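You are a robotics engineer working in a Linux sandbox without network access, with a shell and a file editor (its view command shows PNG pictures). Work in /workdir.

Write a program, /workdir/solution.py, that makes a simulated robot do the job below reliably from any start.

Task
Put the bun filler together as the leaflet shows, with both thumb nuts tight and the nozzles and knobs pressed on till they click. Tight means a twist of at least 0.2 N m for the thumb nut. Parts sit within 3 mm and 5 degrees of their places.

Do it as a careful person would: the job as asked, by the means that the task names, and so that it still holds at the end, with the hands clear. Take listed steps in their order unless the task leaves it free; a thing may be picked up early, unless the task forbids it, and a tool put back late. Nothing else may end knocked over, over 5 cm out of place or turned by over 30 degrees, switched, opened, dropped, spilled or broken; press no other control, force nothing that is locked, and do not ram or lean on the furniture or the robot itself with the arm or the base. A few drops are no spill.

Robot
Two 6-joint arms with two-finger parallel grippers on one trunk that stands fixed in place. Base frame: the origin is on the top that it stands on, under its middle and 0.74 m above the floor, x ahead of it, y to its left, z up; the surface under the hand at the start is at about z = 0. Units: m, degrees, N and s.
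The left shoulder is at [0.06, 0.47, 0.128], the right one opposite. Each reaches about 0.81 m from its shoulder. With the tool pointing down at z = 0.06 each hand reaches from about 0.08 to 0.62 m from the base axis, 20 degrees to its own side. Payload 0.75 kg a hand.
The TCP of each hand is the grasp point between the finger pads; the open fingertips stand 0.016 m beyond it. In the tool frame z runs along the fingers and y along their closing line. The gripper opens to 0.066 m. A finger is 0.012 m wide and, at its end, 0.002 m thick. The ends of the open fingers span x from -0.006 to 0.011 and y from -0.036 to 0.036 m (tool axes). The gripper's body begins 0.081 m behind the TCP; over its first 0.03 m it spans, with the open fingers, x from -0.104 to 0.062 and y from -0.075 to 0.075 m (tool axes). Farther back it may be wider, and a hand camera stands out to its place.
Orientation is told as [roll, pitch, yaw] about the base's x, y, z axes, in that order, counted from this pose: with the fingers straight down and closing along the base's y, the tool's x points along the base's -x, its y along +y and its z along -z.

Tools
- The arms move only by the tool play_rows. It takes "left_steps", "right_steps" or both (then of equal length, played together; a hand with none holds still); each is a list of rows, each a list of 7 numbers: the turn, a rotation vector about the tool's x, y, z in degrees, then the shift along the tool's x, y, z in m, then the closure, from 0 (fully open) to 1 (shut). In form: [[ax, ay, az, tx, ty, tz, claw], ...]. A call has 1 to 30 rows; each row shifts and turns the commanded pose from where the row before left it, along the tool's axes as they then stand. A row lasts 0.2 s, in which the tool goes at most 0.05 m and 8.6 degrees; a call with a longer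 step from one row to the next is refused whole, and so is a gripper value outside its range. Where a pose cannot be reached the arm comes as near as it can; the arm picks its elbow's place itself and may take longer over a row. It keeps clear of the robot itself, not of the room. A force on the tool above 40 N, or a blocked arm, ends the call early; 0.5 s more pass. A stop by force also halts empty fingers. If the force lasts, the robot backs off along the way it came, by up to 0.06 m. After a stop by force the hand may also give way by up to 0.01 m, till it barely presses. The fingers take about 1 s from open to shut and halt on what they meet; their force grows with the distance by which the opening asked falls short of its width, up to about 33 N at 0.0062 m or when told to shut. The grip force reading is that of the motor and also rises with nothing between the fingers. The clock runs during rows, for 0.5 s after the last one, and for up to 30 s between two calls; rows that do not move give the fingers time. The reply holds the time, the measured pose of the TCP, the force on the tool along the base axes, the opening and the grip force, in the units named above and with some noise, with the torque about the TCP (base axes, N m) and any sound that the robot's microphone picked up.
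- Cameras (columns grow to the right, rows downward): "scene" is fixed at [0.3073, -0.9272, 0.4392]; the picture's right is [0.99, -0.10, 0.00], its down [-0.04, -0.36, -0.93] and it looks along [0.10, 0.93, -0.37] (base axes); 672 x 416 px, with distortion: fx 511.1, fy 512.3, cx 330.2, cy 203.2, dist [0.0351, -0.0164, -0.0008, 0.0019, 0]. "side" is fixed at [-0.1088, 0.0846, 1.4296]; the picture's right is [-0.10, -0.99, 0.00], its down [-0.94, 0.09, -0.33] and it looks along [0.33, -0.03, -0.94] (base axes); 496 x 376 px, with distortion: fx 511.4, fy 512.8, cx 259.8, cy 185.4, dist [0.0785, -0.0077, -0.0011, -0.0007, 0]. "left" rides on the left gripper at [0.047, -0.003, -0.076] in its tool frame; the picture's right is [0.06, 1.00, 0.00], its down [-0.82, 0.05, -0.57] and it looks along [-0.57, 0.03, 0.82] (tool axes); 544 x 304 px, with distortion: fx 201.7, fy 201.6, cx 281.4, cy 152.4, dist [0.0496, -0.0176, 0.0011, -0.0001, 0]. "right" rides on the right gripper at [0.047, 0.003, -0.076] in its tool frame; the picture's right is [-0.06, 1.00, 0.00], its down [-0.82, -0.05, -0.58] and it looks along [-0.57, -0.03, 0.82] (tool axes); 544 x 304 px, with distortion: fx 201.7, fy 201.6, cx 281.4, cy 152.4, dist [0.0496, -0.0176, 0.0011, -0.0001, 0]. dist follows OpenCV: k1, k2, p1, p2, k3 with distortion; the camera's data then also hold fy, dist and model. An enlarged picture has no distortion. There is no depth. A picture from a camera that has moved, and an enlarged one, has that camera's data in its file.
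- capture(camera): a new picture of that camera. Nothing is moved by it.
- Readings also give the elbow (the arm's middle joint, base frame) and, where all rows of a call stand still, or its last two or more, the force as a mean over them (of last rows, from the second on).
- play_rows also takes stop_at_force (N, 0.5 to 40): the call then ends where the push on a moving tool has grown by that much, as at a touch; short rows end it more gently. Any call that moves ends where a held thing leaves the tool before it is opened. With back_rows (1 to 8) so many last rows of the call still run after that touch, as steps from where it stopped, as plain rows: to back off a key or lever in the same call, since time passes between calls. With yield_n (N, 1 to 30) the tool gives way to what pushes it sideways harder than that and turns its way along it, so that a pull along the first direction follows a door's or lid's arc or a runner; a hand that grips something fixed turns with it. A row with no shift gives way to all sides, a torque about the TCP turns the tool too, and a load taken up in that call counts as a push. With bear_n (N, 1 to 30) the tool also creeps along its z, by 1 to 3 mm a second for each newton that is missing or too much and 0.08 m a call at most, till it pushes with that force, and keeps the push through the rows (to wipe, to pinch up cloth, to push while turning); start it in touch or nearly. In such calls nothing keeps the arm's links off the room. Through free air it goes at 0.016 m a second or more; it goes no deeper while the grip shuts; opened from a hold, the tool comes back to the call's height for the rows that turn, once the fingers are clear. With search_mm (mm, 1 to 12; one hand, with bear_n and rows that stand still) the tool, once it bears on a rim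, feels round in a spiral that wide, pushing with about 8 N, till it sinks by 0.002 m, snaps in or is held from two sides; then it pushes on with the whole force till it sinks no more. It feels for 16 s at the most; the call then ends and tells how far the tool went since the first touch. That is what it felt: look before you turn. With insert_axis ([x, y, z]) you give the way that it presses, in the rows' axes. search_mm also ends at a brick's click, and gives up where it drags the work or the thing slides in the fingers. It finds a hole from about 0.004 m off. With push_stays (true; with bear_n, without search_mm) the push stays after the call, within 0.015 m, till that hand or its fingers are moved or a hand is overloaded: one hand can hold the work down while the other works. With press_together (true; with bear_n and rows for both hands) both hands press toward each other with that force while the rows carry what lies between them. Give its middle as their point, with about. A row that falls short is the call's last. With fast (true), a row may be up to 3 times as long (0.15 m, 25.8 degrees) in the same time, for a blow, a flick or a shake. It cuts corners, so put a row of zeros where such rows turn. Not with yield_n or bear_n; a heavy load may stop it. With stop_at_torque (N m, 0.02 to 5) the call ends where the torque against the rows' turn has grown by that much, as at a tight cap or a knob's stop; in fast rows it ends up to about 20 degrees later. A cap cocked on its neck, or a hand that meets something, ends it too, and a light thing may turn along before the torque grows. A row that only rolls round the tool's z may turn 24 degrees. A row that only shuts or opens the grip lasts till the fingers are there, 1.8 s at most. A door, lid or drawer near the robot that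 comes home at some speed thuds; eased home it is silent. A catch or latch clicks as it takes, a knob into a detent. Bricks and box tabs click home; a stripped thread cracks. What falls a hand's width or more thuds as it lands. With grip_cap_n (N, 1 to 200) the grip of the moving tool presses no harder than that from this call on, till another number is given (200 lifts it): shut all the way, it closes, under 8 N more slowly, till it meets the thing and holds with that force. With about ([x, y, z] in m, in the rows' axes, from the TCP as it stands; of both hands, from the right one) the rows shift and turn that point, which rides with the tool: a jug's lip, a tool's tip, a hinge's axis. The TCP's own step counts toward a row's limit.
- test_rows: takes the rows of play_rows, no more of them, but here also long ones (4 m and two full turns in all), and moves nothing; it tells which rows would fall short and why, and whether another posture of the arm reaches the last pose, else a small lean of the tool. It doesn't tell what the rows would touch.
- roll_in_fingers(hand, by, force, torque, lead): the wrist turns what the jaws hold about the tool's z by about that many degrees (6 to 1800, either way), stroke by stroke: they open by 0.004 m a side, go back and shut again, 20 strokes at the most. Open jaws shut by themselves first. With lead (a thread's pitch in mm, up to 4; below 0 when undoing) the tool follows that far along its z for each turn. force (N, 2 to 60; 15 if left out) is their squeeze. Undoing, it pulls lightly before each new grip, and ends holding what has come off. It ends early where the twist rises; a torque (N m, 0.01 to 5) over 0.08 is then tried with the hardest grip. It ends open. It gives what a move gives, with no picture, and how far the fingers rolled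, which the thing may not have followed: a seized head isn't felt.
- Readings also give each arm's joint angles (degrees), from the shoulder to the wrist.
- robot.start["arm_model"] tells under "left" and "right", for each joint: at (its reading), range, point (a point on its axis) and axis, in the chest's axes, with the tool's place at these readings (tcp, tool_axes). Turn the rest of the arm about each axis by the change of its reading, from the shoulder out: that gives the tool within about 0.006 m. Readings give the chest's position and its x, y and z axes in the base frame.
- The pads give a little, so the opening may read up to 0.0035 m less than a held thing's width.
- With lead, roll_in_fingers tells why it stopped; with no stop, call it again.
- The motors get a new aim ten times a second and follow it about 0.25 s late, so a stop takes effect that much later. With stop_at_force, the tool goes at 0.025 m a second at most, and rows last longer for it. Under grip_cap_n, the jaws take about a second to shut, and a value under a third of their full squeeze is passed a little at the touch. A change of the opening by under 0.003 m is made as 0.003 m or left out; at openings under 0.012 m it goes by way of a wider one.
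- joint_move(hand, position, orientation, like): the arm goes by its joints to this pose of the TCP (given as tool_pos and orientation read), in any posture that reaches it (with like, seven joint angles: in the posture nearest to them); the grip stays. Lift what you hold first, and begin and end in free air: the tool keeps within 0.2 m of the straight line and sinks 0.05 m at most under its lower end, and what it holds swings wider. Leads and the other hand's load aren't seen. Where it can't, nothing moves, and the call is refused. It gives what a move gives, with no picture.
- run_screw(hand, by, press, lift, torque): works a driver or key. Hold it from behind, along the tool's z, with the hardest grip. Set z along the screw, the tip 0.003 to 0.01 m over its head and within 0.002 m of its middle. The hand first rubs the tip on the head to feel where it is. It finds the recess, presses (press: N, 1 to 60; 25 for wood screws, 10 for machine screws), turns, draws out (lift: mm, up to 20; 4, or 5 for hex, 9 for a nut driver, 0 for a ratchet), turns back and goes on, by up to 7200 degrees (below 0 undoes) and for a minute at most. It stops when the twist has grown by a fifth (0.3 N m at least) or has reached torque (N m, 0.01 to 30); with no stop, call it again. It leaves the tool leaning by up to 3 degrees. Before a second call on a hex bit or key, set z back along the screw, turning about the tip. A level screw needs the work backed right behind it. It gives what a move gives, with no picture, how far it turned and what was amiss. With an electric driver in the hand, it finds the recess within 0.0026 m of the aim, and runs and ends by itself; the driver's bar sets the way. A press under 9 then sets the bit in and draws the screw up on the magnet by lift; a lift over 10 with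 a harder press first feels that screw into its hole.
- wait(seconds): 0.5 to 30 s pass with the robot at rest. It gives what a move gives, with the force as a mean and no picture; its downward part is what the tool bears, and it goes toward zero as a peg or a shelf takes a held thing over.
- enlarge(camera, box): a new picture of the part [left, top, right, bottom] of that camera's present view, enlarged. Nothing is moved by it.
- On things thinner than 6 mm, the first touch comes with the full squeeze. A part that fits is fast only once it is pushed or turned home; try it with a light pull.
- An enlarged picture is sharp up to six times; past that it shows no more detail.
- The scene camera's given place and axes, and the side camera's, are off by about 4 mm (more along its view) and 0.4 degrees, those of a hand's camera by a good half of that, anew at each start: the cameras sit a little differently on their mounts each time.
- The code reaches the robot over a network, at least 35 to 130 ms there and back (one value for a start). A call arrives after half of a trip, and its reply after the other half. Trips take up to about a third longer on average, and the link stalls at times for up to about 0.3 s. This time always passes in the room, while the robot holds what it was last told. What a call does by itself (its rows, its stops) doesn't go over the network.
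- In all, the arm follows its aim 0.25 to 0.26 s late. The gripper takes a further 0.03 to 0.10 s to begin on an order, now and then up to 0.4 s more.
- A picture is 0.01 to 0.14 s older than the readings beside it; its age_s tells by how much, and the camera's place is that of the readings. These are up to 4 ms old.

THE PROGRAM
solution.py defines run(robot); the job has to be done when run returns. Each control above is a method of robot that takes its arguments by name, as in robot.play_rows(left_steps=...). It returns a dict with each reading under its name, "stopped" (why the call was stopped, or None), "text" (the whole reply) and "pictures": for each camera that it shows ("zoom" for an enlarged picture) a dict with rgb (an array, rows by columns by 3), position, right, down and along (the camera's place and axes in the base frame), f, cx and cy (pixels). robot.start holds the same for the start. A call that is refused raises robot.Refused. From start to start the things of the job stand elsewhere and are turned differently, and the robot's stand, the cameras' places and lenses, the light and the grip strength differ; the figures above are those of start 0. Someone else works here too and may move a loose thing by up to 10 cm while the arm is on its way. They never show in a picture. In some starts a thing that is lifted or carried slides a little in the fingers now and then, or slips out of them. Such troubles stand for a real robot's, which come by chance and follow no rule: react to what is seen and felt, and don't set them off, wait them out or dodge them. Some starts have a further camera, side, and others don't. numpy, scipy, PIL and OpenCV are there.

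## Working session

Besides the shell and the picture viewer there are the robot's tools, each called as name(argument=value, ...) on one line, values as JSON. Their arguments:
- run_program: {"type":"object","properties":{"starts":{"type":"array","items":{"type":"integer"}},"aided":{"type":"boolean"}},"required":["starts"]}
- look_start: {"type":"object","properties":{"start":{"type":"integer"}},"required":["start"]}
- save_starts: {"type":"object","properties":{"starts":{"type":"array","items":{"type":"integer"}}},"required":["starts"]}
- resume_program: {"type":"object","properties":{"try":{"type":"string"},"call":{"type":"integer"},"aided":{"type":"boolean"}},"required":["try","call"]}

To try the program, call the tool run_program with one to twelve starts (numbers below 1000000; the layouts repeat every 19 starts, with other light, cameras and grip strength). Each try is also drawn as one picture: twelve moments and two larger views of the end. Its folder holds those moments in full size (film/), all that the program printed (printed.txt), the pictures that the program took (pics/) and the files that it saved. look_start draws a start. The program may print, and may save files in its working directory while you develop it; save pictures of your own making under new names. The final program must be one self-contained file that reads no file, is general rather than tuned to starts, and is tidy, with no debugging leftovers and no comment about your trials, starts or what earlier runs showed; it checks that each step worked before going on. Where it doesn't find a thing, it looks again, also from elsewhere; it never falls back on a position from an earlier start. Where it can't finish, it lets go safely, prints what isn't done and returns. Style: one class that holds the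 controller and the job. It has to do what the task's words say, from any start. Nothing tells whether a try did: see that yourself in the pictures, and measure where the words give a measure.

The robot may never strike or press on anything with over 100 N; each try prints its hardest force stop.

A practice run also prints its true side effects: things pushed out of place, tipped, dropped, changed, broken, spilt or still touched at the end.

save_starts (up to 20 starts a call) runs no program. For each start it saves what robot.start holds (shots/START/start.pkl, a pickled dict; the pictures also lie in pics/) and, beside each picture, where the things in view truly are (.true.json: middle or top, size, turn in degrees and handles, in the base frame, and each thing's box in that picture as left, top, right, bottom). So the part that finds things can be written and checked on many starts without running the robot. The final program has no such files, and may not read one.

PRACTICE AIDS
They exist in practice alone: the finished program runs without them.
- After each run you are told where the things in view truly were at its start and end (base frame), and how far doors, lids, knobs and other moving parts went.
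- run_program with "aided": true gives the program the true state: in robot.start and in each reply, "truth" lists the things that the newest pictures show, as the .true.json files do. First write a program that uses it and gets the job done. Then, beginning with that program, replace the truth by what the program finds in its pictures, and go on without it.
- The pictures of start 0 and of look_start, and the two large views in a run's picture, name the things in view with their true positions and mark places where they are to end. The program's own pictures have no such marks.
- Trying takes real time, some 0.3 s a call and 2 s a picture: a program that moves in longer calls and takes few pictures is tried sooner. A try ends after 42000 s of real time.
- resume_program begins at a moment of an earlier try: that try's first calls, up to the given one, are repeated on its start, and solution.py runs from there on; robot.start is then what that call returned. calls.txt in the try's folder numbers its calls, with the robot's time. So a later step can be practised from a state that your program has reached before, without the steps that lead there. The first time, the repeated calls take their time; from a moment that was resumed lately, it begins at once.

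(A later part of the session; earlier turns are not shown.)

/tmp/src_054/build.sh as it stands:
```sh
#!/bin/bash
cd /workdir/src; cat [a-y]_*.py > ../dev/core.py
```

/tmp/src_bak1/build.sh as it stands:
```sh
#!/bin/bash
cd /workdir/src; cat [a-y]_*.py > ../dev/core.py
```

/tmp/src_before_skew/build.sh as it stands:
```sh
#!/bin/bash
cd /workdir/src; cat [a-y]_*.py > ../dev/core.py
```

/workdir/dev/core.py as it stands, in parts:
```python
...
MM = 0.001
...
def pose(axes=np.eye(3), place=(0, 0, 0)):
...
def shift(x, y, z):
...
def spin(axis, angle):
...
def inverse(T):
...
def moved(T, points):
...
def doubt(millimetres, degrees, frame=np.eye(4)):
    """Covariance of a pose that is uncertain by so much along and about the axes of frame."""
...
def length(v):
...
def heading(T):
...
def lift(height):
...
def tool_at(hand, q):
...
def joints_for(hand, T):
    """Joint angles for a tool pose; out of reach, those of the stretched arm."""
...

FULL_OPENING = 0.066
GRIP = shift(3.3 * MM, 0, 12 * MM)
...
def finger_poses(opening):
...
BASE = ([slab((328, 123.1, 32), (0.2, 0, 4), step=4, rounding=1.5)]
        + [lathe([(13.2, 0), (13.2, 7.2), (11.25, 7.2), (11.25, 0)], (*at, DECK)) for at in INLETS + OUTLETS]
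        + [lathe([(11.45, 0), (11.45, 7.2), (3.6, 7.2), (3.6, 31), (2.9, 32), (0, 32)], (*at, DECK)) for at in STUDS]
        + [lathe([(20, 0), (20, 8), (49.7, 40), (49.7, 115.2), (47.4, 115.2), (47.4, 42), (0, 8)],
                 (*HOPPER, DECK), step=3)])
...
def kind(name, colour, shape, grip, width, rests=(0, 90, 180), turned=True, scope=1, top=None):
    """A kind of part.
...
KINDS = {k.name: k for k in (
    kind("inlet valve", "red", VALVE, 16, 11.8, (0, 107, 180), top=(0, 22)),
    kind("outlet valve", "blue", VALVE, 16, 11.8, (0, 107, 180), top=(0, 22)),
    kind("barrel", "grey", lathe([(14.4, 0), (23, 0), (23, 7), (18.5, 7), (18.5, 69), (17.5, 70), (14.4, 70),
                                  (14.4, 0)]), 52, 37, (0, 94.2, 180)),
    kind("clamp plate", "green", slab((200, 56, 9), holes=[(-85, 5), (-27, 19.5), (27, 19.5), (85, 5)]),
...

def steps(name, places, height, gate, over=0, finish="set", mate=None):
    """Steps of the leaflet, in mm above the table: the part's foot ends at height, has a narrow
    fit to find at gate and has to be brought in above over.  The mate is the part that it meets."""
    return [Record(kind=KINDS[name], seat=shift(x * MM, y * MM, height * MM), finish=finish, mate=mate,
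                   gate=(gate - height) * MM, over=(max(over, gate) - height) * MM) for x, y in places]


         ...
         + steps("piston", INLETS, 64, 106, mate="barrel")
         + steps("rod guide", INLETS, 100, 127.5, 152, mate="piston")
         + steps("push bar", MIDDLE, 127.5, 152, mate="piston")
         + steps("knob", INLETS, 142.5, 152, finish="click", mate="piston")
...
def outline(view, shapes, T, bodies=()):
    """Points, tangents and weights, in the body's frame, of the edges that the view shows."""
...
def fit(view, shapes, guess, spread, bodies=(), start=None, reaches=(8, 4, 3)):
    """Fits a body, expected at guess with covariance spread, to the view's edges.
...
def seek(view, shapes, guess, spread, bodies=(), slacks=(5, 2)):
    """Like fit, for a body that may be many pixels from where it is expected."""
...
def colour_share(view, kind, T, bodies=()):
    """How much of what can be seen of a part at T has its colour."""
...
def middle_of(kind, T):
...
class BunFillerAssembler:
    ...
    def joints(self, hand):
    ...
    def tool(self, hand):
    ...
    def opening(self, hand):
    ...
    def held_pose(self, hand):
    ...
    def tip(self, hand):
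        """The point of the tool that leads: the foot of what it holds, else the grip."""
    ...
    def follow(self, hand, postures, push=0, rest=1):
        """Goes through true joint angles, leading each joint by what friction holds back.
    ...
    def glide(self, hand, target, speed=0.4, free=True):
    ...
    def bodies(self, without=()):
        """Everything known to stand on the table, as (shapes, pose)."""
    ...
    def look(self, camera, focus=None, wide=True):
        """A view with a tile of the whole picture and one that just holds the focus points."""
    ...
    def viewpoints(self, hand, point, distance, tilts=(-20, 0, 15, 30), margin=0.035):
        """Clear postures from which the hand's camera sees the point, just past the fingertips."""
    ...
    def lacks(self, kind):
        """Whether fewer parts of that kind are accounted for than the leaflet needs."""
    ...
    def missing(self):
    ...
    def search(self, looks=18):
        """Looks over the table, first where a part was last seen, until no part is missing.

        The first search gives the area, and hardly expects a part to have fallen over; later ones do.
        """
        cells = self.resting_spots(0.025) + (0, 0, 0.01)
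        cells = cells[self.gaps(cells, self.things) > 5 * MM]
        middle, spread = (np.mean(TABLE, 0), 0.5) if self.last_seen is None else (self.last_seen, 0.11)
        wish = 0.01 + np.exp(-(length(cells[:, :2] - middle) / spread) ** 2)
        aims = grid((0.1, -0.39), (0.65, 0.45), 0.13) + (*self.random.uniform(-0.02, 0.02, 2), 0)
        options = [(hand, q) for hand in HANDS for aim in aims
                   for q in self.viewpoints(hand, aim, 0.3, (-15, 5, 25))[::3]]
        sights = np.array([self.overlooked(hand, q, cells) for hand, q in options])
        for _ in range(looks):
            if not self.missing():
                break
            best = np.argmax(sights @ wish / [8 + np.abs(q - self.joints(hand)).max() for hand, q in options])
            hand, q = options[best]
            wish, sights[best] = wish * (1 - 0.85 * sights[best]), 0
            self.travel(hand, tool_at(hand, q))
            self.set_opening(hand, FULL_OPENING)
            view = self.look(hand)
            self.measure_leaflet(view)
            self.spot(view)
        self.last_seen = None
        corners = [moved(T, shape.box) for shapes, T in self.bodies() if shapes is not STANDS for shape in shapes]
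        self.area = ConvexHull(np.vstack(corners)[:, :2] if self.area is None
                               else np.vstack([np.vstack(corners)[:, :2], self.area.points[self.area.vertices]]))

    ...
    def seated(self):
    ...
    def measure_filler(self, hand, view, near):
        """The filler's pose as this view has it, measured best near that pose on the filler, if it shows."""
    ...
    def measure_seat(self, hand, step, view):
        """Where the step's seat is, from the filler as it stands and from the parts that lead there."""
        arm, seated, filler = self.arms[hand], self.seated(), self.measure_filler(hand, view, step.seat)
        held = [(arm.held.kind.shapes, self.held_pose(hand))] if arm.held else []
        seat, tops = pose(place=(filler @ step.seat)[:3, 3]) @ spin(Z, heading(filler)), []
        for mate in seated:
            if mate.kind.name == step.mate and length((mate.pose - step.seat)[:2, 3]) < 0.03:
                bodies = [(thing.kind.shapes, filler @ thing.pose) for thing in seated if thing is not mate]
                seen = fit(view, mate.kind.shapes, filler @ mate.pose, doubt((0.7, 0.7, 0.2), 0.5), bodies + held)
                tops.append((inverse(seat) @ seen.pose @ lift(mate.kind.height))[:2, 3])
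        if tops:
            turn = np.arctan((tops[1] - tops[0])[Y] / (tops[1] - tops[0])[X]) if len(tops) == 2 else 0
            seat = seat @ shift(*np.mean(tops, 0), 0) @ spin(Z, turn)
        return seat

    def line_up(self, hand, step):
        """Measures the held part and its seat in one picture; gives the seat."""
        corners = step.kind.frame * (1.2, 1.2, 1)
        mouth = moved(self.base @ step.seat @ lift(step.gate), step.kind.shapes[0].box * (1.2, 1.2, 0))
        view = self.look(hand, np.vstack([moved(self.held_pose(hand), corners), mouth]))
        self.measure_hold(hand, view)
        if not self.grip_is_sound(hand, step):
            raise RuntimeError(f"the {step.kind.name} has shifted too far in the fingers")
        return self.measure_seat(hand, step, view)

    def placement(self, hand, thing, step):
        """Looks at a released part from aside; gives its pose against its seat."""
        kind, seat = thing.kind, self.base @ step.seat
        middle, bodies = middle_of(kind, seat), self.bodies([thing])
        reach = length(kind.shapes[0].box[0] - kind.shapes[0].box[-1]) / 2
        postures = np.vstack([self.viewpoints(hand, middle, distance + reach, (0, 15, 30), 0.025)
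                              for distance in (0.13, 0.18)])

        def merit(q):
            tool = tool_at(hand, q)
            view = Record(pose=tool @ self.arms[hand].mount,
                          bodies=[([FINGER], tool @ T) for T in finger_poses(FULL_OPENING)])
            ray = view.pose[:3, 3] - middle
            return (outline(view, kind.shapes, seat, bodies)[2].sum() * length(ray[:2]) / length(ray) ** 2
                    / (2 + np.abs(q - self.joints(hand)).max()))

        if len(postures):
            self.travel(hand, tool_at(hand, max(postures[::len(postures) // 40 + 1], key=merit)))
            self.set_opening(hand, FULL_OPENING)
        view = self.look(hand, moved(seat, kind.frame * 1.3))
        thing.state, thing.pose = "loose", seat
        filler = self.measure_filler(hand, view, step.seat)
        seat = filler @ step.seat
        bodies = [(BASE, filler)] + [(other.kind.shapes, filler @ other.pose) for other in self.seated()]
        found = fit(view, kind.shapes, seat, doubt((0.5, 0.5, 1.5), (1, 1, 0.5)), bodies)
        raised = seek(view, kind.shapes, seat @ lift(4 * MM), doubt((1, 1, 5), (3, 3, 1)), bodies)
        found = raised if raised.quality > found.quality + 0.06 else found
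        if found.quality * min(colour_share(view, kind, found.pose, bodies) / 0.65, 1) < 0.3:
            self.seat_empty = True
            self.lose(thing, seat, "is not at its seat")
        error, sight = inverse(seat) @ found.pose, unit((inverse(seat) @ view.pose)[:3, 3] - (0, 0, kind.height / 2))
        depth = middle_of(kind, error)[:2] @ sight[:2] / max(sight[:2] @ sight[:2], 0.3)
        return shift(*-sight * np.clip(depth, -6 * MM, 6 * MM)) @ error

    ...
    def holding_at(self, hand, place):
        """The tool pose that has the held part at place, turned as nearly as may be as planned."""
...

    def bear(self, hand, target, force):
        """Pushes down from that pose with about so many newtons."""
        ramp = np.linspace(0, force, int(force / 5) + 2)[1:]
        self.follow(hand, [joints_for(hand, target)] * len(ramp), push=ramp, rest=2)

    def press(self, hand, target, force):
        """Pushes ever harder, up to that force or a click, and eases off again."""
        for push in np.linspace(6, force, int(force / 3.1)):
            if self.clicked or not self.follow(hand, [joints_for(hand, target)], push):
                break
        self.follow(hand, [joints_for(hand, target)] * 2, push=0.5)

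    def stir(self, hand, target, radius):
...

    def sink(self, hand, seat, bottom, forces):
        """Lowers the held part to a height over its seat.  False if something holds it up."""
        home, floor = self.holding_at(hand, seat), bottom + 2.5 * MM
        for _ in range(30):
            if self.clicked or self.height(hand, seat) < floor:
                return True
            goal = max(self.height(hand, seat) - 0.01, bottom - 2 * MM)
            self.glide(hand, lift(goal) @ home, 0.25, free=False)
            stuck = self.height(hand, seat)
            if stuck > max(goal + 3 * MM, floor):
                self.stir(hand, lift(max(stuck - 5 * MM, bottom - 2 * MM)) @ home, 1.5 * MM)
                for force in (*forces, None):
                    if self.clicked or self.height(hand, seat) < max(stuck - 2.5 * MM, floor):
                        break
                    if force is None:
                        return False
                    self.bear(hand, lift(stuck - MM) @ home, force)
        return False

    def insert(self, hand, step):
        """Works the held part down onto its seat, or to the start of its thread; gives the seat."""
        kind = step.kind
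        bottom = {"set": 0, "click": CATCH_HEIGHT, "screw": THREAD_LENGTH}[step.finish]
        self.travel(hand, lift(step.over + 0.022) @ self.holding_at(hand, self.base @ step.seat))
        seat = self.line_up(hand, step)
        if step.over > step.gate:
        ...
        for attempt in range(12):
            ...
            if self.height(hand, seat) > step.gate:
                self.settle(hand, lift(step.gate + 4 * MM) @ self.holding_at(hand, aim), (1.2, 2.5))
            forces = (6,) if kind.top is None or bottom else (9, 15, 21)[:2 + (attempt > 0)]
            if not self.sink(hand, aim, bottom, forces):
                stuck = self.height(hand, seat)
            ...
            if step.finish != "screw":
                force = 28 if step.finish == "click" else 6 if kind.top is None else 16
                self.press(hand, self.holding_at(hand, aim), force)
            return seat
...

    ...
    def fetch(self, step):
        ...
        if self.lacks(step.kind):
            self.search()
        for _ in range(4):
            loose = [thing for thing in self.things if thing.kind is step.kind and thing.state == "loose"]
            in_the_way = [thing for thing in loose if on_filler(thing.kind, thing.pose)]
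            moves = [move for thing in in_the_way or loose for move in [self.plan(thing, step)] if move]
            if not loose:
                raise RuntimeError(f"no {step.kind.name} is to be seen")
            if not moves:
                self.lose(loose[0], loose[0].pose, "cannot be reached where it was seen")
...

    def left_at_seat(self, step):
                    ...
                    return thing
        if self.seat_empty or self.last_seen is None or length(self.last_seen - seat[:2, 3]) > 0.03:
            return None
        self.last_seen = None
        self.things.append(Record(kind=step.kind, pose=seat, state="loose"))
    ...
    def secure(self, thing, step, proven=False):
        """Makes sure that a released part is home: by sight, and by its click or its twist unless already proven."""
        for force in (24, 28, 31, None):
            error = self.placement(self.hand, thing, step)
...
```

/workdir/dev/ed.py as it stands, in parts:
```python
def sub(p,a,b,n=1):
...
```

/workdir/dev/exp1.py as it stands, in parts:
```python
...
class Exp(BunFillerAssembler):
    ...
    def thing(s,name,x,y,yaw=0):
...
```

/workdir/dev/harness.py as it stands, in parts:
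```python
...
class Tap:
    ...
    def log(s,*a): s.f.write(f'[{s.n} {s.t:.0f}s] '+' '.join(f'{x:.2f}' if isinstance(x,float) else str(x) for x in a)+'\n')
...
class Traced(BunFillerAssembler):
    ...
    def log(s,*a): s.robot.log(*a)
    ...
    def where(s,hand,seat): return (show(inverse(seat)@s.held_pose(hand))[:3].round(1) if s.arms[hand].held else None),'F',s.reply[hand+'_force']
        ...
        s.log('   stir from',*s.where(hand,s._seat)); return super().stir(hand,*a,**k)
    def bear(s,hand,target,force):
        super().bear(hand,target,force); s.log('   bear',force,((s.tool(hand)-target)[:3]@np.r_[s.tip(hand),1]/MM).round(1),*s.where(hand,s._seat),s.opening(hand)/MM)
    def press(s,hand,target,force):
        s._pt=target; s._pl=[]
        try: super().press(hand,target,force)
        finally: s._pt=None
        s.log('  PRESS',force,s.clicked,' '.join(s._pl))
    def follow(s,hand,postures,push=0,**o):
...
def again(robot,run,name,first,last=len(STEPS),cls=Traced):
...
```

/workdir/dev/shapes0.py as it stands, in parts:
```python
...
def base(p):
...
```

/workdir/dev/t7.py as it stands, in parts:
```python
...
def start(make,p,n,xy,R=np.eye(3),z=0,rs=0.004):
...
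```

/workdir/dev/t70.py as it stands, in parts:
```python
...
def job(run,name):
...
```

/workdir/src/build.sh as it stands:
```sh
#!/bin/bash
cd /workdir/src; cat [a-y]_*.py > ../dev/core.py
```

View /tmp/a.png

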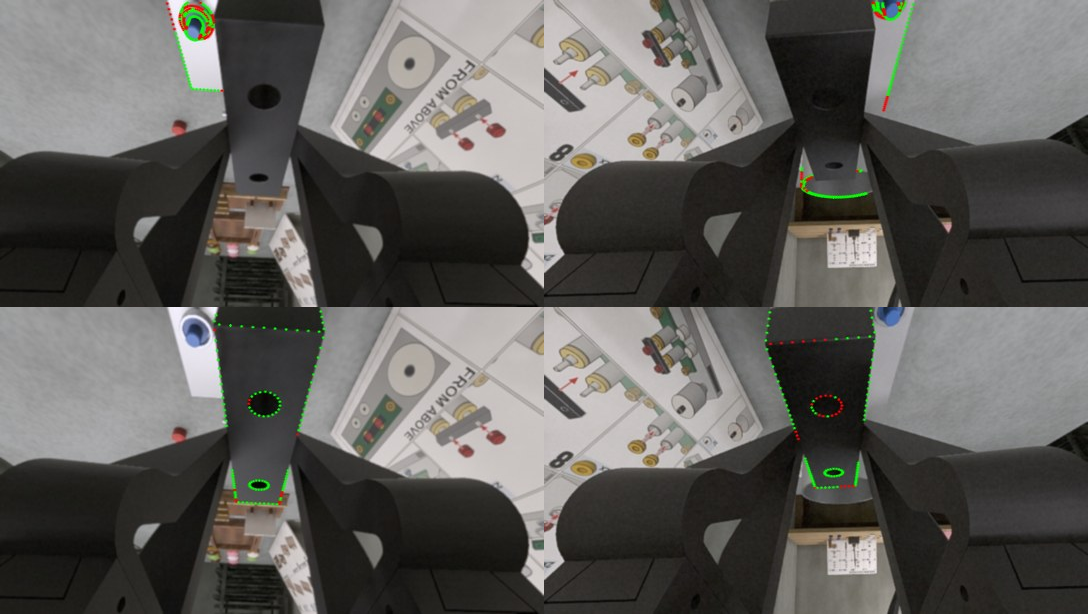

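```bash
cd /workdir && cat dev/t70.py dev/ed.py | head -50; cat > /tmp/v.py <<'E'
from t70 import *
j=job('060_start766','12'); step=STEPS[13]; kind=step.kind; seat=j.base@step.seat
pis=[t for t in j.seated() if t.kind.name=='piston']
for lean in (0,10,25,30):
  for flip in (0,180):
    for aside in (0,25,35,45):
        hold=inverse(kind.holds[list(HOLD_ANGLES).index(lean)])
        place=seat@shift(0,-np.sign(seat[X,Y])*aside*MM,step.over+.012)@spin(Z,flip*DEG); tool=place@inverse(hold)
        view=Record(pose=tool@j.arms['right'].mount,bodies=[([FINGER],tool@T) for T in finger_poses(kind.width)])
        out=[]
        for p in pis:
            pts,_,w=outline(view,p.kind.shapes,j.base@p.pose,j.bodies([p])+[(kind.shapes,place)])
            c=moved(inverse(view.pose)@j.base@p.pose,pts); ins=(np.abs(c[:,:2])<c[:,2:]*(1.3,.74)).all(1)
            out.append((round(w[ins].sum()),round(w[ins&(pts[:,2]>.07)].sum())))
        print(lean,flip,aside,out)
E
PYTHONPATH=dev:$PYTHONPATH python /tmp/v.py
```

```text
import sys; sys.path.insert(0,'/workdir/dev')
from harness import *
import time
class R:
    start=None
def job(run,name):
    d=load(f'/workdir/runs/{run}/ck_{name}.pkl'); j=Traced.__new__(Traced); vars(j).update(d['st']); j.log=lambda *a:print(*a); j.mishaps=[]; return j
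if __name__=='__main__':
    print(len(FINGER.skin),len(GRIPPER_BODY),len(LEAFLET_ROOM[0].skin))
    j=job('054_start395','pre15'); h='right'
    j=job('054_start395','14')
    k=[t for t in j.things if t.kind.name=='knob' and t.state=='loose'][0]
    t=time.time(); m=j.plan(k,STEPS[15]); print(time.time()-t)
    for z in range(0,130,10):
        T=lift(z*MM)@m.take; q=joints_for(m.hand,T)[None]
        print(z,(j.clearance(m.hand,q,hand_points(.033),[k])/MM).round(1),(joint_room(q)/DEG).round())
def sub(p,a,b,n=1):
    p='/workdir/src/'+[f for f in __import__('os').listdir('/workdir/src') if f.startswith(p+'_')][0] if len(p)==1 else p
    s=open(p).read(); assert s.count(a)>=1,(p,a); assert n!=1 or s.count(a)==1,(p,a,s.count(a)); open(p,'w').write(s.replace(a,b))
0 0 0 [(0, 0), (9, 7)]
0 0 25 [(0, 0), (76, 31)]
0 0 35 [(0, 0), (87, 30)]
0 0 45 [(0, 0), (82, 30)]
0 180 0 [(9, 7), (0, 0)]
0 180 25 [(61, 31), (0, 0)]
0 180 35 [(85, 30), (0, 0)]
0 180 45 [(83, 30), (0, 0)]
10 0 0 [(0, 0), (0, 0)]
10 0 25 [(8, 0), (69, 31)]
10 0 35 [(13, 0), (83, 30)]
10 0 45 [(19, 0), (81, 31)]
10 180 0 [(0, 0), (0, 0)]
10 180 25 [(52, 28), (5, 0)]
10 180 35 [(81, 30), (12, 0)]
10 180 45 [(81, 31), (15, 0)]
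25 0 0 [(0, 0), (0, 0)]
25 0 25 [(33, 6), (44, 30)]
25 0 35 [(56, 9), (56, 31)]
25 0 45 [(57, 11), (52, 30)]
25 180 0 [(0, 0), (0, 0)]
25 180 25 [(35, 20), (23, 4)]
25 180 35 [(64, 31), (47, 7)]
25 180 45 [(73, 30), (55, 9)]
30 0 0 [(0, 0), (0, 0)]
30 0 25 [(35, 11), (40, 30)]
30 0 35 [(60, 14), (44, 31)]
30 0 45 [(63, 17), (42, 29)]
30 180 0 [(0, 0), (0, 0)]
30 180 25 [(27, 18), (18, 6)]
30 180 35 [(64, 31), (46, 13)]
30 180 45 [(64, 30), (61, 15)]
```

```bash
cd /workdir && cp -r src /tmp/src_before_060fix && cat > /tmp/e.py <<'E'
from ed import sub
# the bar is lined up from aside
sub('b' if False else 'a','''FULL_OPENING = 0.066''','''FULL_OPENING = 0.066''')
sub('b','''def steps(name, places, height, gate, over=0, finish="set", mate=None):
    """Steps of the leaflet, in mm above the table: the part's foot ends at height, has a narrow
    fit to find at gate and has to be brought in above over.  The mate is the part that it meets."""
    return [Record(kind=KINDS[name], seat=shift(x * MM, y * MM, height * MM), finish=finish, mate=mate,
                   gate=(gate - height) * MM, over=(max(over, gate) - height) * MM) for x, y in places]
''','''def steps(name, places, height, gate, over=0, finish="set", mate=None, aside=0):
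    """Steps of the leaflet, in mm.

    The part's foot ends at height over the table, has a narrow fit to find at gate and has to be brought in above
    over.  The mate is the part that it meets at the gate; one that would hide its mates is lined up from aside.
    """
    return [Record(kind=KINDS[name], seat=shift(x * MM, y * MM, height * MM), finish=finish, mate=mate,
                   gate=(gate - height) * MM, over=(max(over, gate) - height) * MM, aside=aside * MM)
            for x, y in places]
''')
sub('b','''127.5, 152, mate="piston")
         + steps("knob"''','''127.5, 152, mate="piston", aside=36)
         + steps("knob"''')
sub('h','''        """Where the step's seat is, from the filler as it stands and from the parts that lead there."""
        arm, seated, filler = self.arms[hand], self.seated(), self.measure_filler(hand, view, step.seat)
        held = [(arm.held.kind.shapes, self.held_pose(hand))] if arm.held else []
        seat, tops = pose(place=(filler @ step.seat)[:3, 3]) @ spin(Z, heading(filler)), []
        for mate in seated:
            if mate.kind.name == step.mate and length((mate.pose - step.seat)[:2, 3]) < 0.03:
                bodies = [(thing.kind.shapes, filler @ thing.pose) for thing in seated if thing is not mate]
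                seen = fit(view, mate.kind.shapes, filler @ mate.pose, doubt((0.7, 0.7, 0.2), 0.5), bodies + held)
                tops.append((inverse(seat) @ seen.pose @ lift(mate.kind.height))[:2, 3])
''','''        """Where the step's seat is, from the filler as it stands and, above the gate, from the mates."""
        arm, seated, filler = self.arms[hand], self.seated(), self.measure_filler(hand, view, step.seat)
        seat, tops = pose(place=(filler @ step.seat)[:3, 3]) @ spin(Z, heading(filler)), []
        for mate in seated if arm.held and self.height(hand, seat) > step.gate else ():
            if mate.kind.name == step.mate and length((mate.pose - step.seat)[:2, 3]) < 0.03:
                bodies = [(thing.kind.shapes, filler @ thing.pose) for thing in seated if thing is not mate]
                bodies += [(step.kind.shapes, self.held_pose(hand))]
                seen = fit(view, mate.kind.shapes, filler @ mate.pose, doubt((0.7, 0.7, 0.2), 0.5), bodies)
                tops.append((inverse(seat) @ seen.pose @ lift(step.gate + (step.seat - mate.pose)[Z, 3]))[:2, 3])
''')
sub('h','''        corners = step.kind.frame * (1.2, 1.2, 1)
        mouth = moved(self.base @ step.seat @ lift(step.gate), step.kind.shapes[0].box * (1.2, 1.2, 0))
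''','''        seat, corners = self.base @ step.seat, step.kind.frame * (1.2, 1.2, 1)
        if step.aside and self.height(hand, seat) > step.gate:
            nearer = -np.sign(seat[X, Y]) * step.aside
            self.glide(hand, self.holding_at(hand, seat @ shift(0, nearer, step.over + 0.015)))
        mouth = moved(seat @ lift(step.gate), step.kind.shapes[0].box * (1.2, 1.2, 0))
''')
# placement: look again from elsewhere
sub('h','''    def placement(self, hand, thing, step):
        """Looks at a released part from aside; gives its pose against its seat."""
        kind, seat = thing.kind, self.base @ step.seat
        middle, bodies = middle_of(kind, seat), self.bodies([thing])
        reach = length(kind.shapes[0].box[0] - kind.shapes[0].box[-1]) / 2
        postures = np.vstack([self.viewpoints(hand, middle, distance + reach, (0, 15, 30), 0.025)
                              for distance in (0.13, 0.18)])

''','''    def view_seat(self, hand, thing, seat):
        """A view of a released part from aside, and from away from where the present task has gone wrong."""
        kind, middle, bodies = thing.kind, middle_of(thing.kind, seat), self.bodies([thing])
        reach = length(kind.shapes[0].box[0] - kind.shapes[0].box[-1]) / 2
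        postures = np.vstack([self.viewpoints(hand, middle, distance + reach, (0, 15, 30), 0.025)
                              for distance in (0.13, 0.18)])
        spent = np.reshape([(tool_at(side, q) @ self.arms[side].mount)[:3, 3] for side, q in self.mishaps], (-1, 3))

''')
sub('h','''                    / (2 + np.abs(q - self.joints(hand)).max()))
''','''                    * length(view.pose[:3, 3] - spent).min(initial=0.15) / (2 + np.abs(q - self.joints(hand)).max()))
''')
sub('h','''        view = self.look(hand, moved(seat, kind.frame * 1.3))
        thing.state, thing.pose = "loose", seat
        filler = self.measure_filler(hand, view, step.seat)
        seat = filler @ step.seat
        bodies = [(BASE, filler)] + [(other.kind.shapes, filler @ other.pose) for other in self.seated()]
        found = fit(view, kind.shapes, seat, doubt((0.5, 0.5, 1.5), (1, 1, 0.5)), bodies)
        raised = seek(view, kind.shapes, seat @ lift(4 * MM), doubt((1, 1, 5), (3, 3, 1)), bodies)
        found = raised if raised.quality > found.quality + 0.06 else found
        if found.quality * min(colour_share(view, kind, found.pose, bodies) / 0.65, 1) < 0.3:
            self.seat_empty = True
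''','''        return self.look(hand, moved(seat, kind.frame * 1.3))

    def placement(self, hand, thing, step):
        """The pose of a released part against its seat, from the first of several views that shows it."""
        kind = thing.kind
        for _ in range(3):
            view = self.view_seat(hand, thing, self.base @ step.seat)
            thing.state, thing.pose = "loose", self.base @ step.seat
            filler = self.measure_filler(hand, view, step.seat)
            seat = filler @ step.seat
            bodies = [(BASE, filler)] + [(other.kind.shapes, filler @ other.pose) for other in self.seated()]
            found = fit(view, kind.shapes, seat, doubt((0.5, 0.5, 1.5), (1, 1, 0.5)), bodies)
            raised = seek(view, kind.shapes, seat @ lift(4 * MM), doubt((1, 1, 5), (3, 3, 1)), bodies)
            found = raised if raised.quality > found.quality + 0.06 else found
            if found.quality * min(colour_share(view, kind, found.pose, bodies) / 0.65, 1) > 0.3:
                break
            self.mishaps.append((hand, self.joints(hand)))
        else:
            self.seat_empty = True
''')
sub('f','''        self.last_seen = None
        corners =''','''        self.last_seen = self.last_seen if self.missing() else None
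        corners =''')
sub('h','''            self.search()
        for _ in range(4):''','''            self.search()
        if self.lacks(step.kind):
            self.seat_empty = False
            raise RuntimeError(f"one {step.kind.name} is not to be seen")
        for _ in range(4):''')
sub('h','''            if not loose:
                raise RuntimeError(f"no {step.kind.name} is to be seen")
''','')
sub('h','''        if self.seat_empty or self.last_seen is None or length(self.last_seen - seat[:2, 3]) > 0.03:
            return None
''','''        lost_here = self.lacks(step.kind) and self.last_seen is not None and length(self.last_seen - seat[:2, 3]) < 0.03
        if self.seat_empty or not lost_here:
            return None
''')
# pushing
sub('h','''    def bear(self, hand, target, force):
        """Pushes down from that pose with about so many newtons."""
        ramp = np.linspace(0, force, int(force / 5) + 2)[1:]
        self.follow(hand, [joints_for(hand, target)] * len(ramp), push=ramp, rest=2)

    def press(self, hand, target, force):
        """Pushes ever harder, up to that force or a click, and eases off again."""
        for push in np.linspace(6, force, int(force / 3.1)):
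            if self.clicked or not self.follow(hand, [joints_for(hand, target)], push):
                break
        self.follow(hand, [joints_for(hand, target)] * 2, push=0.5)
''','''    def press(self, hand, home, force, floor=-4 * MM):
        """Pushes the tool toward home, harder while nothing gives, and eases off at that force, a click or the floor.

        A close fit jams under a side load, so the aim is moved against the way that the tool strays.
        """
        aim, push, height = np.zeros(2), 6, self.miss(hand, home)[Z]
        while push < force + 3 and height > floor and not self.clicked:
            if not self.follow(hand, [joints_for(hand, shift(*aim, max(height - MM, 0)) @ home)], min(push, force)):
                break
            miss = self.miss(hand, home)
            aim = np.clip(aim - miss[:2], -8 * MM, 8 * MM)
            push, height = push + 3 * (miss[Z] > height - 1.5 * MM), miss[Z]
        self.follow(hand, [joints_for(hand, lift(max(self.miss(hand, home)[Z] - MM, 0)) @ home)] * 2, push=0.5)
''')
sub('h','''    def sink(self, hand, seat, bottom, forces):''','''    def sink(self, hand, seat, bottom, force):''')
sub('h','''                for force in (*forces, None):
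                    if self.clicked or self.height(hand, seat) < max(stuck - 2.5 * MM, floor):
                        break
                    if force is None:
                        return False
                    self.bear(hand, lift(stuck - MM) @ home, force)
''','''                freed = max(stuck - 2.5 * MM, floor)
                if self.height(hand, seat) > freed:
                    self.press(hand, home, force, floor)
                if self.height(hand, seat) > freed and not self.clicked:
                    return False
''')
sub('h','''            forces = (6,) if kind.top is None or bottom else (9, 15, 21)[:2 + (attempt > 0)]
            if not self.sink(hand, aim, bottom, forces):''','''            if not self.sink(hand, aim, bottom, 6 if kind.top is None or bottom else 21 if attempt else 15):''')
sub('h','''                force = 28 if step.finish == "click" else 6 if kind.top is None else 16
''','''                force = 27 if step.finish == "click" else 6 if kind.top is None else 15
''')
sub('h','''for force in (24, 28, 31, None):''','''for force in (24, 27, 30, None):''')
sub('/workdir/dev/harness.py','''    def bear(s,hand,target,force):
        super().bear(hand,target,force); s.log('   bear',force,((s.tool(hand)-target)[:3]@np.r_[s.tip(hand),1]/MM).round(1),*s.where(hand,s._seat),s.opening(hand)/MM)
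    def press(s,hand,target,force):
        s._pt=target; s._pl=[]
        try: super().press(hand,target,force)
        finally: s._pt=None
        s.log('  PRESS',force,s.clicked,' '.join(s._pl))''','''    def press(s,hand,target,force,*a):
        s._pt=target; s._pl=[]
        try: super().press(hand,target,force,*a)
        finally: s._pt=None
        s.log('  BEAR' if a else '  PRESS',force,s.clicked,' '.join(s._pl))''')
E
PYTHONPATH=dev:$PYTHONPATH python /tmp/e.py && bash src/build.sh && awk 'length>120' dev/core.py; python -c "import sys; sys.path.insert(0,'dev'); import harness"; grep -n "push=\|push," dev/core.py
```

```text
808:    def follow(self, hand, postures, push=0, rest=1):
815:        for q, force in zip(postures, np.broadcast_to(push, len(postures))):
1614:        self.follow(hand, [joints_for(hand, target)] * len(ramp), push=ramp, rest=2)
1621:        self.follow(hand, [joints_for(hand, target)] * 2, push=0.5)
1628:        self.follow(hand, joints_for(hand, circle), push=1)
1725:                self.follow(hand, [self.joints(hand)], push=2)Traceback (most recent call last):
  File "/tmp/e.py", line 3, in <module>
    sub('b' if False else 'a','''FULL_OPENING = 0.066''','''FULL_OPENING = 0.066''')
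    ~~~^^^^^^^^^^^^^^^^^^^^^^^^^^^^^^^^^^^^^^^^^^^^^^^^^^^^^^^^^^^^^^^^^^^^^^^^^^^^^
  File "/workdir/dev/ed.py", line 3, in sub
    s=open(p).read(); assert s.count(a)>=1,(p,a); assert n!=1 or s.count(a)==1,(p,a,s.count(a)); open(p,'w').write(s.replace(a,b))
                             ^^^^^^^^^^^^^
AssertionError: ('/workdir/src/a_geometry.py', 'FULL_OPENING = 0.066')
```

```bash
cd /workdir && sed -i "/FULL_OPENING = 0.066/d" /tmp/e.py && cat >> /tmp/e.py <<'E'
sub('d','''        for q, force in zip(postures, np.broadcast_to(push, len(postures))):''','''        for q in postures:''')
sub('d','''            if force:
''','''            if push:
''')
sub('d','''arm.direction) + force * give''','''arm.direction) + push * give''')
sub('d','''0.2 * MM * force * unit''','''0.2 * MM * push * unit''')
E
PYTHONPATH=dev:$PYTHONPATH python /tmp/e.py && bash src/build.sh && awk 'length>120' dev/core.py; python -c "import sys; sys.path.insert(0,'dev'); import harness"; diff -r /tmp/src_before_060fix src | grep -c '^[<>]'; for s in 760 777 763 766 772; do ./lg 060 $s | grep -E "checkpoint (8|9|12|13|14)$" | tr '\n' ' '; echo; done
cat > solution.py <<'E'
import sys; sys.path.insert(0,'/workdir/dev')
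from harness import *
def run(robot): again(robot,'060_start760','14',15,19)
E
```

```text
128
[939 1253s] checkpoint 8 [981 1315s] checkpoint 9 [1088 1458s] checkpoint 12 [1129 1519s] checkpoint 13 [1156 1551s] checkpoint 14 
[763 1066s] checkpoint 8 [810 1136s] checkpoint 9 [912 1277s] checkpoint 12 [963 1350s] checkpoint 13 [1090 1493s] checkpoint 14 
[806 1136s] checkpoint 8 [848 1199s] checkpoint 9 [1078 1517s] checkpoint 12 [1126 1588s] checkpoint 13 [1152 1620s] checkpoint 14 
[822 1088s] checkpoint 8 [876 1166s] checkpoint 9 [992 1329s] checkpoint 12 [1117 1498s] checkpoint 13 [1159 1556s] checkpoint 14 
[1114 1402s] checkpoint 8 
```

resume_program(try="060_start760", call=1156)

```text
start 760: the program ran to its end; ended at 1804 s after 180 calls; force stops 0; side effects: none; picture: runs/063_start760/film.png
truly, at the start (base frame, m): filler base middle [0.404, 0.005, 0.076], turned -90.0 degrees; inlet valve middle [0.282, 0.111, 0.011], turned -2.0 degrees; outlet valve middle [0.475, -0.188, 0.011], turned 172.0 degrees; pump barrel middle [0.193, 0.233, 0.035], turned -137.0 degrees; piston middle [0.638, -0.284, 0.044], turned 81.0 degrees; rod guide middle [0.469, -0.263, 0.008], turned 119.0 degrees; inlet valve middle [0.323, -0.285, 0.011], turned 68.0 degrees; outlet valve middle [0.444, -0.332, 0.011], turned -169.0 degrees; pump barrel middle [0.245, 0.395, 0.035], turned -36.0 degrees; piston middle [0.156, -0.262, 0.044], turned -156.0 degrees; rod guide middle [0.513, -0.074, 0.008], turned -97.0 degrees; clamp plate middle [0.17, 0.075, 0.005], turned 67.0 degrees; push bar middle [0.381, 0.266, 0.007], turned -153.0 degrees; hopper lid middle [0.585, 0.338, 0.018], turned 109.0 degrees; thumb nut middle [0.34, -0.228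, 0.011], turned 26.0 degrees; nozzle middle [0.169, -0.168, 0.018], turned 114.0 degrees
truly, at the end (base frame, m): filler base middle [0.404, 0.005, 0.076], turned -90.0 degrees; outlet valve middle [0.365, -0.083, 0.047], turned 128.0 degrees; pump barrel middle [0.42, -0.029, 0.071], turned -120.0 degrees; rod guide middle [0.42, -0.029, 0.108], turned 161.0 degrees; outlet valve middle [0.365, -0.029, 0.047], turned -125.0 degrees; pump barrel middle [0.421, -0.083, 0.071], turned -80.0 degrees; piston middle [0.42, -0.029, 0.108], turned -169.0 degrees; rod guide middle [0.421, -0.083, 0.108], turned -87.0 degrees; clamp plate middle [0.422, -0.056, 0.048], turned 91.0 degrees; push bar middle [0.42, -0.057, 0.135], turned 90.0 degrees; hopper lid middle [0.408, 0.117, 0.161], turned 80.0 degrees; thumb nut middle [0.421, 0.03, 0.063], turned 50.0 degrees; nozzle middle [0.365, -0.083, 0.07], turned -144.0 degrees; thumb nut middle [0.422, -0.14, 0.063], turned 95.0 degrees; nozzle middle [0.365, -0.029, 0.071], turned -134.0 degrees; piston knob middle [0.42, -0.029, 0.152], turned -176.0 degrees
```

```bash
cd /workdir; ./lg 063 760 | grep -E "STEP|BEAR|PRESS|PLACED|TEXT|STOP|Error|PRINT|DONE" | cut -c1-330
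```

```text
[1156 1551s] STEP 15 knob
[1179 1581s] PRESS 27 False 6:-0.1,-0.2,1.6/15 9:-0.1,-0.2,1.7/11 12:-0.4,-0.4,1.6/17 15:-0.6,-0.7,1.6/14 18:0.1,-0.3,-0.9/16 18:0.2,-0.4,-1.4/17 21:-0.8,-1.2,-6.4/17 0:-0.1,-0.6,-6.3/10
[1185 1587s] PLACED knob [0.2 0.3 1.8 -0.6 0. -0.] clicked False 
[1199 1604s] TEXT ['heard: snap'] ['heard']
[1199 1604s] PRESS 24 True 6:-1.2,-0.6,0.9/10 9:-1.4,-0.4,0.7/12 12:-1.0,-0.1,0.6/12 15:-0.5,-0.3,0.6/20 18:-0.0,-0.1,0.6/17 21:-0.0,-0.4,0.5/20 24:-0.1,-0.5,0.5/21 0:0.3,0.6,-0.2/13
[1204 1611s] PLACED knob [-0.8 0.5 0.4 -0.4 -0.8 -0.] clicked True 
[1204 1611s] STEP 16 nozzle
[1237 1666s] BEAR 6 False 6:-0.5,-0.4,5.6/8 0:-0.5,-0.3,5.6/6
[1247 1678s] TEXT ['heard: snap'] ['heard']
[1248 1679s] PRESS 27 True 6:1.3,1.1,4.5/7 9:1.3,1.0,4.0/18 12:-0.3,0.3,0.8/17 0:-0.4,0.6,0.6/6
[1254 1686s] PLACED nozzle [-0.6 0.8 0.6 1.5 0.5 -0.] clicked True 
[1254 1686s] STEP 17 nozzle
[1291 1744s] TEXT ['heard: snap'] ['heard']
[1292 1745s] PRESS 27 True 6:-0.3,0.0,4.4/7 9:-0.3,-0.1,4.4/15 12:-0.2,0.0,4.3/17 15:-0.2,0.1,4.0/19 18:-0.2,0.0,3.9/21 21:-0.5,-0.3,-0.3/22 0:-0.4,0.2,-0.7/10
[1298 1752s] PLACED nozzle [-0.3 0.8 -0.1 1.3 0.1 -0.] clicked True 
[1298 1752s] STEP 18 lid
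[1320 1785s] BEAR 15 False 6:0.9,0.3,4.4/6 9:1.0,0.5,4.0/11 12:1.6,1.1,2.7/11 15:1.6,1.1,2.6/23 0:1.6,1.1,2.6/3
[1326 1791s] PRESS 15 False 6:1.9,1.0,2.5/5 9:1.9,1.0,2.4/20 12:1.9,1.0,2.4/22 15:1.9,1.5,2.2/14 0:2.0,2.0,1.8/5
[1332 1798s] PLACED lid [-0.8 0.4 -0.9 -0.7 -0.3 0.] clicked False 
[1332 1798s] DONE 19
```

```bash
cd /workdir && cat > solution.py <<'E'
import sys; sys.path.insert(0,'/workdir/dev')
from harness import *
CASES={1136:('060_start763','8',9,16),1329:('060_start766','12',13,15),1402:('060_start772','8',9,14)}
def run(robot):
    t=robot.start['time_s']
    again(robot,*CASES[min(CASES,key=lambda k:abs(k-t))])
E
```

```text
(no output)
```

resume_program(try="060_start763", call=806)

```text
start 763: the program ran to its end; ended at 1457 s after 236 calls; force stops 0; side effects: none; picture: runs/064_start763/film.png
truly, at the start (base frame, m): filler base middle [0.397, -0.03, 0.076], turned -90.0 degrees; inlet valve middle [0.223, -0.129, 0.011], turned -15.0 degrees; outlet valve middle [0.502, -0.176, 0.011], turned -11.0 degrees; pump barrel middle [0.399, 0.182, 0.035], turned 104.0 degrees; piston middle [0.507, -0.045, 0.044], turned -97.0 degrees; rod guide middle [0.23, -0.391, 0.008], turned -113.0 degrees; inlet valve middle [0.251, -0.2, 0.011], turned -144.0 degrees; outlet valve middle [0.24, 0.138, 0.011], turned 126.0 degrees; pump barrel middle [0.339, 0.258, 0.035], turned 80.0 degrees; piston middle [0.487, -0.255, 0.044], turned 12.0 degrees; rod guide middle [0.404, -0.245, 0.008], turned -90.0 degrees; clamp plate middle [0.129, 0.265, 0.005], turned 46.0 degrees; push bar middle [0.437, 0.275, 0.007], turned -148.0 degrees; hopper lid middle [0.606, 0.331, 0.018], turned 118.0 degrees; thumb nut middle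 [0.281, -0.08, 0.011], turned -3.0 degrees; nozzle middle [0.169, -0.205, 0.018], turned 171.0 degrees
truly, at the end (base frame, m): filler base middle [0.397, -0.03, 0.076], turned -90.0 degrees; inlet valve middle [0.416, -0.063, 0.047], turned -31.0 degrees; outlet valve middle [0.359, -0.063, 0.047], turned -27.0 degrees; pump barrel middle [0.415, -0.118, 0.071], turned 74.0 degrees; piston middle [0.414, -0.118, 0.108], turned -99.0 degrees; rod guide middle [0.414, -0.118, 0.108], turned -98.0 degrees; outlet valve middle [0.359, -0.118, 0.047], turned 81.0 degrees; pump barrel middle [0.415, -0.064, 0.071], turned 2.0 degrees; piston middle [0.415, -0.064, 0.108], turned 30.0 degrees; rod guide middle [0.415, -0.065, 0.108], turned -60.0 degrees; clamp plate middle [0.415, -0.091, 0.048], turned 90.0 degrees; push bar middle [0.414, -0.092, 0.135], turned 89.0 degrees; hopper lid middle [0.606, 0.331, 0.018], turned 118.0 degrees; thumb nut middle [0.415, -0.005, 0.063], turned 15.0 degrees; nozzle middle [0.169, -0.205, 0.018], turned 171.0 degrees; thumb nut middle [0.415, -0.175, 0.063], turned 43.0 degrees
```

resume_program(try="060_start766", call=992)

```text
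start 766: the program ran to its end; ended at 1450 s after 85 calls; force stops 0; side effects: none; picture: runs/065_start766/film.png
truly, at the start (base frame, m): filler base middle [0.408, 0.063, 0.076], turned -88.0 degrees; inlet valve middle [0.308, 0.159, 0.011], turned -166.0 degrees; outlet valve middle [0.25, 0.097, 0.011], turned -103.0 degrees; pump barrel middle [0.691, 0.32, 0.035], turned 154.0 degrees; piston middle [0.457, -0.249, 0.044], turned 101.0 degrees; rod guide middle [0.3, -0.029, 0.008], turned -100.0 degrees; inlet valve middle [0.234, 0.179, 0.011], turned -164.0 degrees; outlet valve middle [0.504, 0.077, 0.011], turned 103.0 degrees; pump barrel middle [0.421, 0.28, 0.035], turned -68.0 degrees; piston middle [0.105, -0.104, 0.044], turned -47.0 degrees; rod guide middle [0.4, -0.232, 0.008], turned 102.0 degrees; clamp plate middle [0.27, 0.414, 0.005], turned 67.0 degrees; push bar middle [0.528, 0.296, 0.007], turned -172.0 degrees; hopper lid middle [0.477, 0.406, 0.018], turned -153.0 degrees; thumb nut middle [0.254, -0.143, 0.011], turned -67.0 degrees; nozzle middle [0.584, -0.258, 0.018], turned 155.0 degrees
truly, at the end (base frame, m): filler base middle [0.408, 0.063, 0.076], turned -88.0 degrees; inlet valve middle [0.429, -0.023, 0.047], turned -179.0 degrees; outlet valve middle [0.371, 0.028, 0.047], turned -101.0 degrees; pump barrel middle [0.429, -0.024, 0.071], turned 98.0 degrees; piston middle [0.427, 0.031, 0.108], turned 174.0 degrees; rod guide middle [0.426, 0.032, 0.108], turned -85.0 degrees; inlet valve middle [0.427, 0.031, 0.047], turned -147.0 degrees; outlet valve middle [0.372, -0.025, 0.047], turned 60.0 degrees; pump barrel middle [0.427, 0.031, 0.071], turned -55.0 degrees; piston middle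 [0.429, -0.023, 0.108], turned -76.0 degrees; rod guide middle [0.429, -0.023, 0.108], turned 121.0 degrees; clamp plate middle [0.429, 0.003, 0.048], turned -88.0 degrees; push bar middle [0.427, 0.004, 0.135], turned 92.0 degrees; hopper lid middle [0.477, 0.406, 0.018], turned -153.0 degrees; thumb nut middle [0.431, -0.081, 0.063], turned -90.0 degrees; nozzle middle [0.584, -0.258, 0.018], turned 155.0 degrees
```

resume_program(try="060_start772", call=1114)

```text
start 772: the program ran to its end; ended at 1612 s after 166 calls; force stops 0; side effects: none; picture: runs/066_start772/film.png
truly, at the start (base frame, m): filler base middle [0.437, 0.015, 0.076], turned -90.0 degrees; inlet valve middle [0.277, 0.172, 0.011], turned -1.0 degrees; outlet valve middle [0.257, -0.146, 0.011], turned 178.0 degrees; pump barrel middle [0.407, 0.257, 0.035], turned 13.0 degrees; piston middle [0.574, -0.354, 0.044], turned 24.0 degrees; rod guide middle [0.079, -0.09, 0.008], turned -19.0 degrees; inlet valve middle [0.199, 0.201, 0.011], turned 51.0 degrees; outlet valve middle [0.26, 0.046, 0.011], turned -124.0 degrees; pump barrel middle [0.397, 0.4, 0.035], turned -60.0 degrees; piston middle [0.248, -0.374, 0.044], turned 115.0 degrees; rod guide middle [0.487, -0.249, 0.008], turned 170.0 degrees; clamp plate middle [0.172, 0.305, 0.005], turned 179.0 degrees; push bar middle [0.13, 0.004, 0.007], turned -16.0 degrees; hopper lid middle [0.513, 0.318, 0.018], turned 89.0 degrees; thumb nut middle [0.409, -0.455, 0.011], turned 42.0 degrees; nozzle middle [0.499, -0.342, 0.018], turned -91.0 degrees
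truly, at the end (base frame, m): filler base middle [0.437, 0.015, 0.076], turned -90.0 degrees; inlet valve middle [0.454, -0.072, 0.047], turned -16.0 degrees; outlet valve middle [0.398, -0.018, 0.048], turned 178.0 degrees; pump barrel middle [0.453, -0.018, 0.071], turned -1.0 degrees; piston middle [0.453, -0.018, 0.108], turned 55.0 degrees; rod guide middle [0.453, -0.072, 0.108], turned -35.0 degrees; inlet valve middle [0.454, -0.017, 0.047], turned 65.0 degrees; outlet valve middle [0.398, -0.071, 0.047], turned -154.0 degrees; pump barrel middle [0.454, -0.072, 0.071], turned -105.0 degrees; piston middle [0.453, -0.072, 0.108], turned 173.0 degrees; rod guide middle [0.453, -0.019, 0.108], turned -130.0 degrees; clamp plate middle [0.454, -0.045, 0.048], turned 90.0 degrees; push bar middle [0.453, -0.046, 0.135], turned -89.0 degrees; hopper lid middle [0.513, 0.318, 0.018], turned 89.0 degrees; thumb nut middle [0.455, 0.04, 0.063], turned 92.0 degrees; nozzle middle [0.499, -0.342, 0.018], turned -91.0 degrees
```

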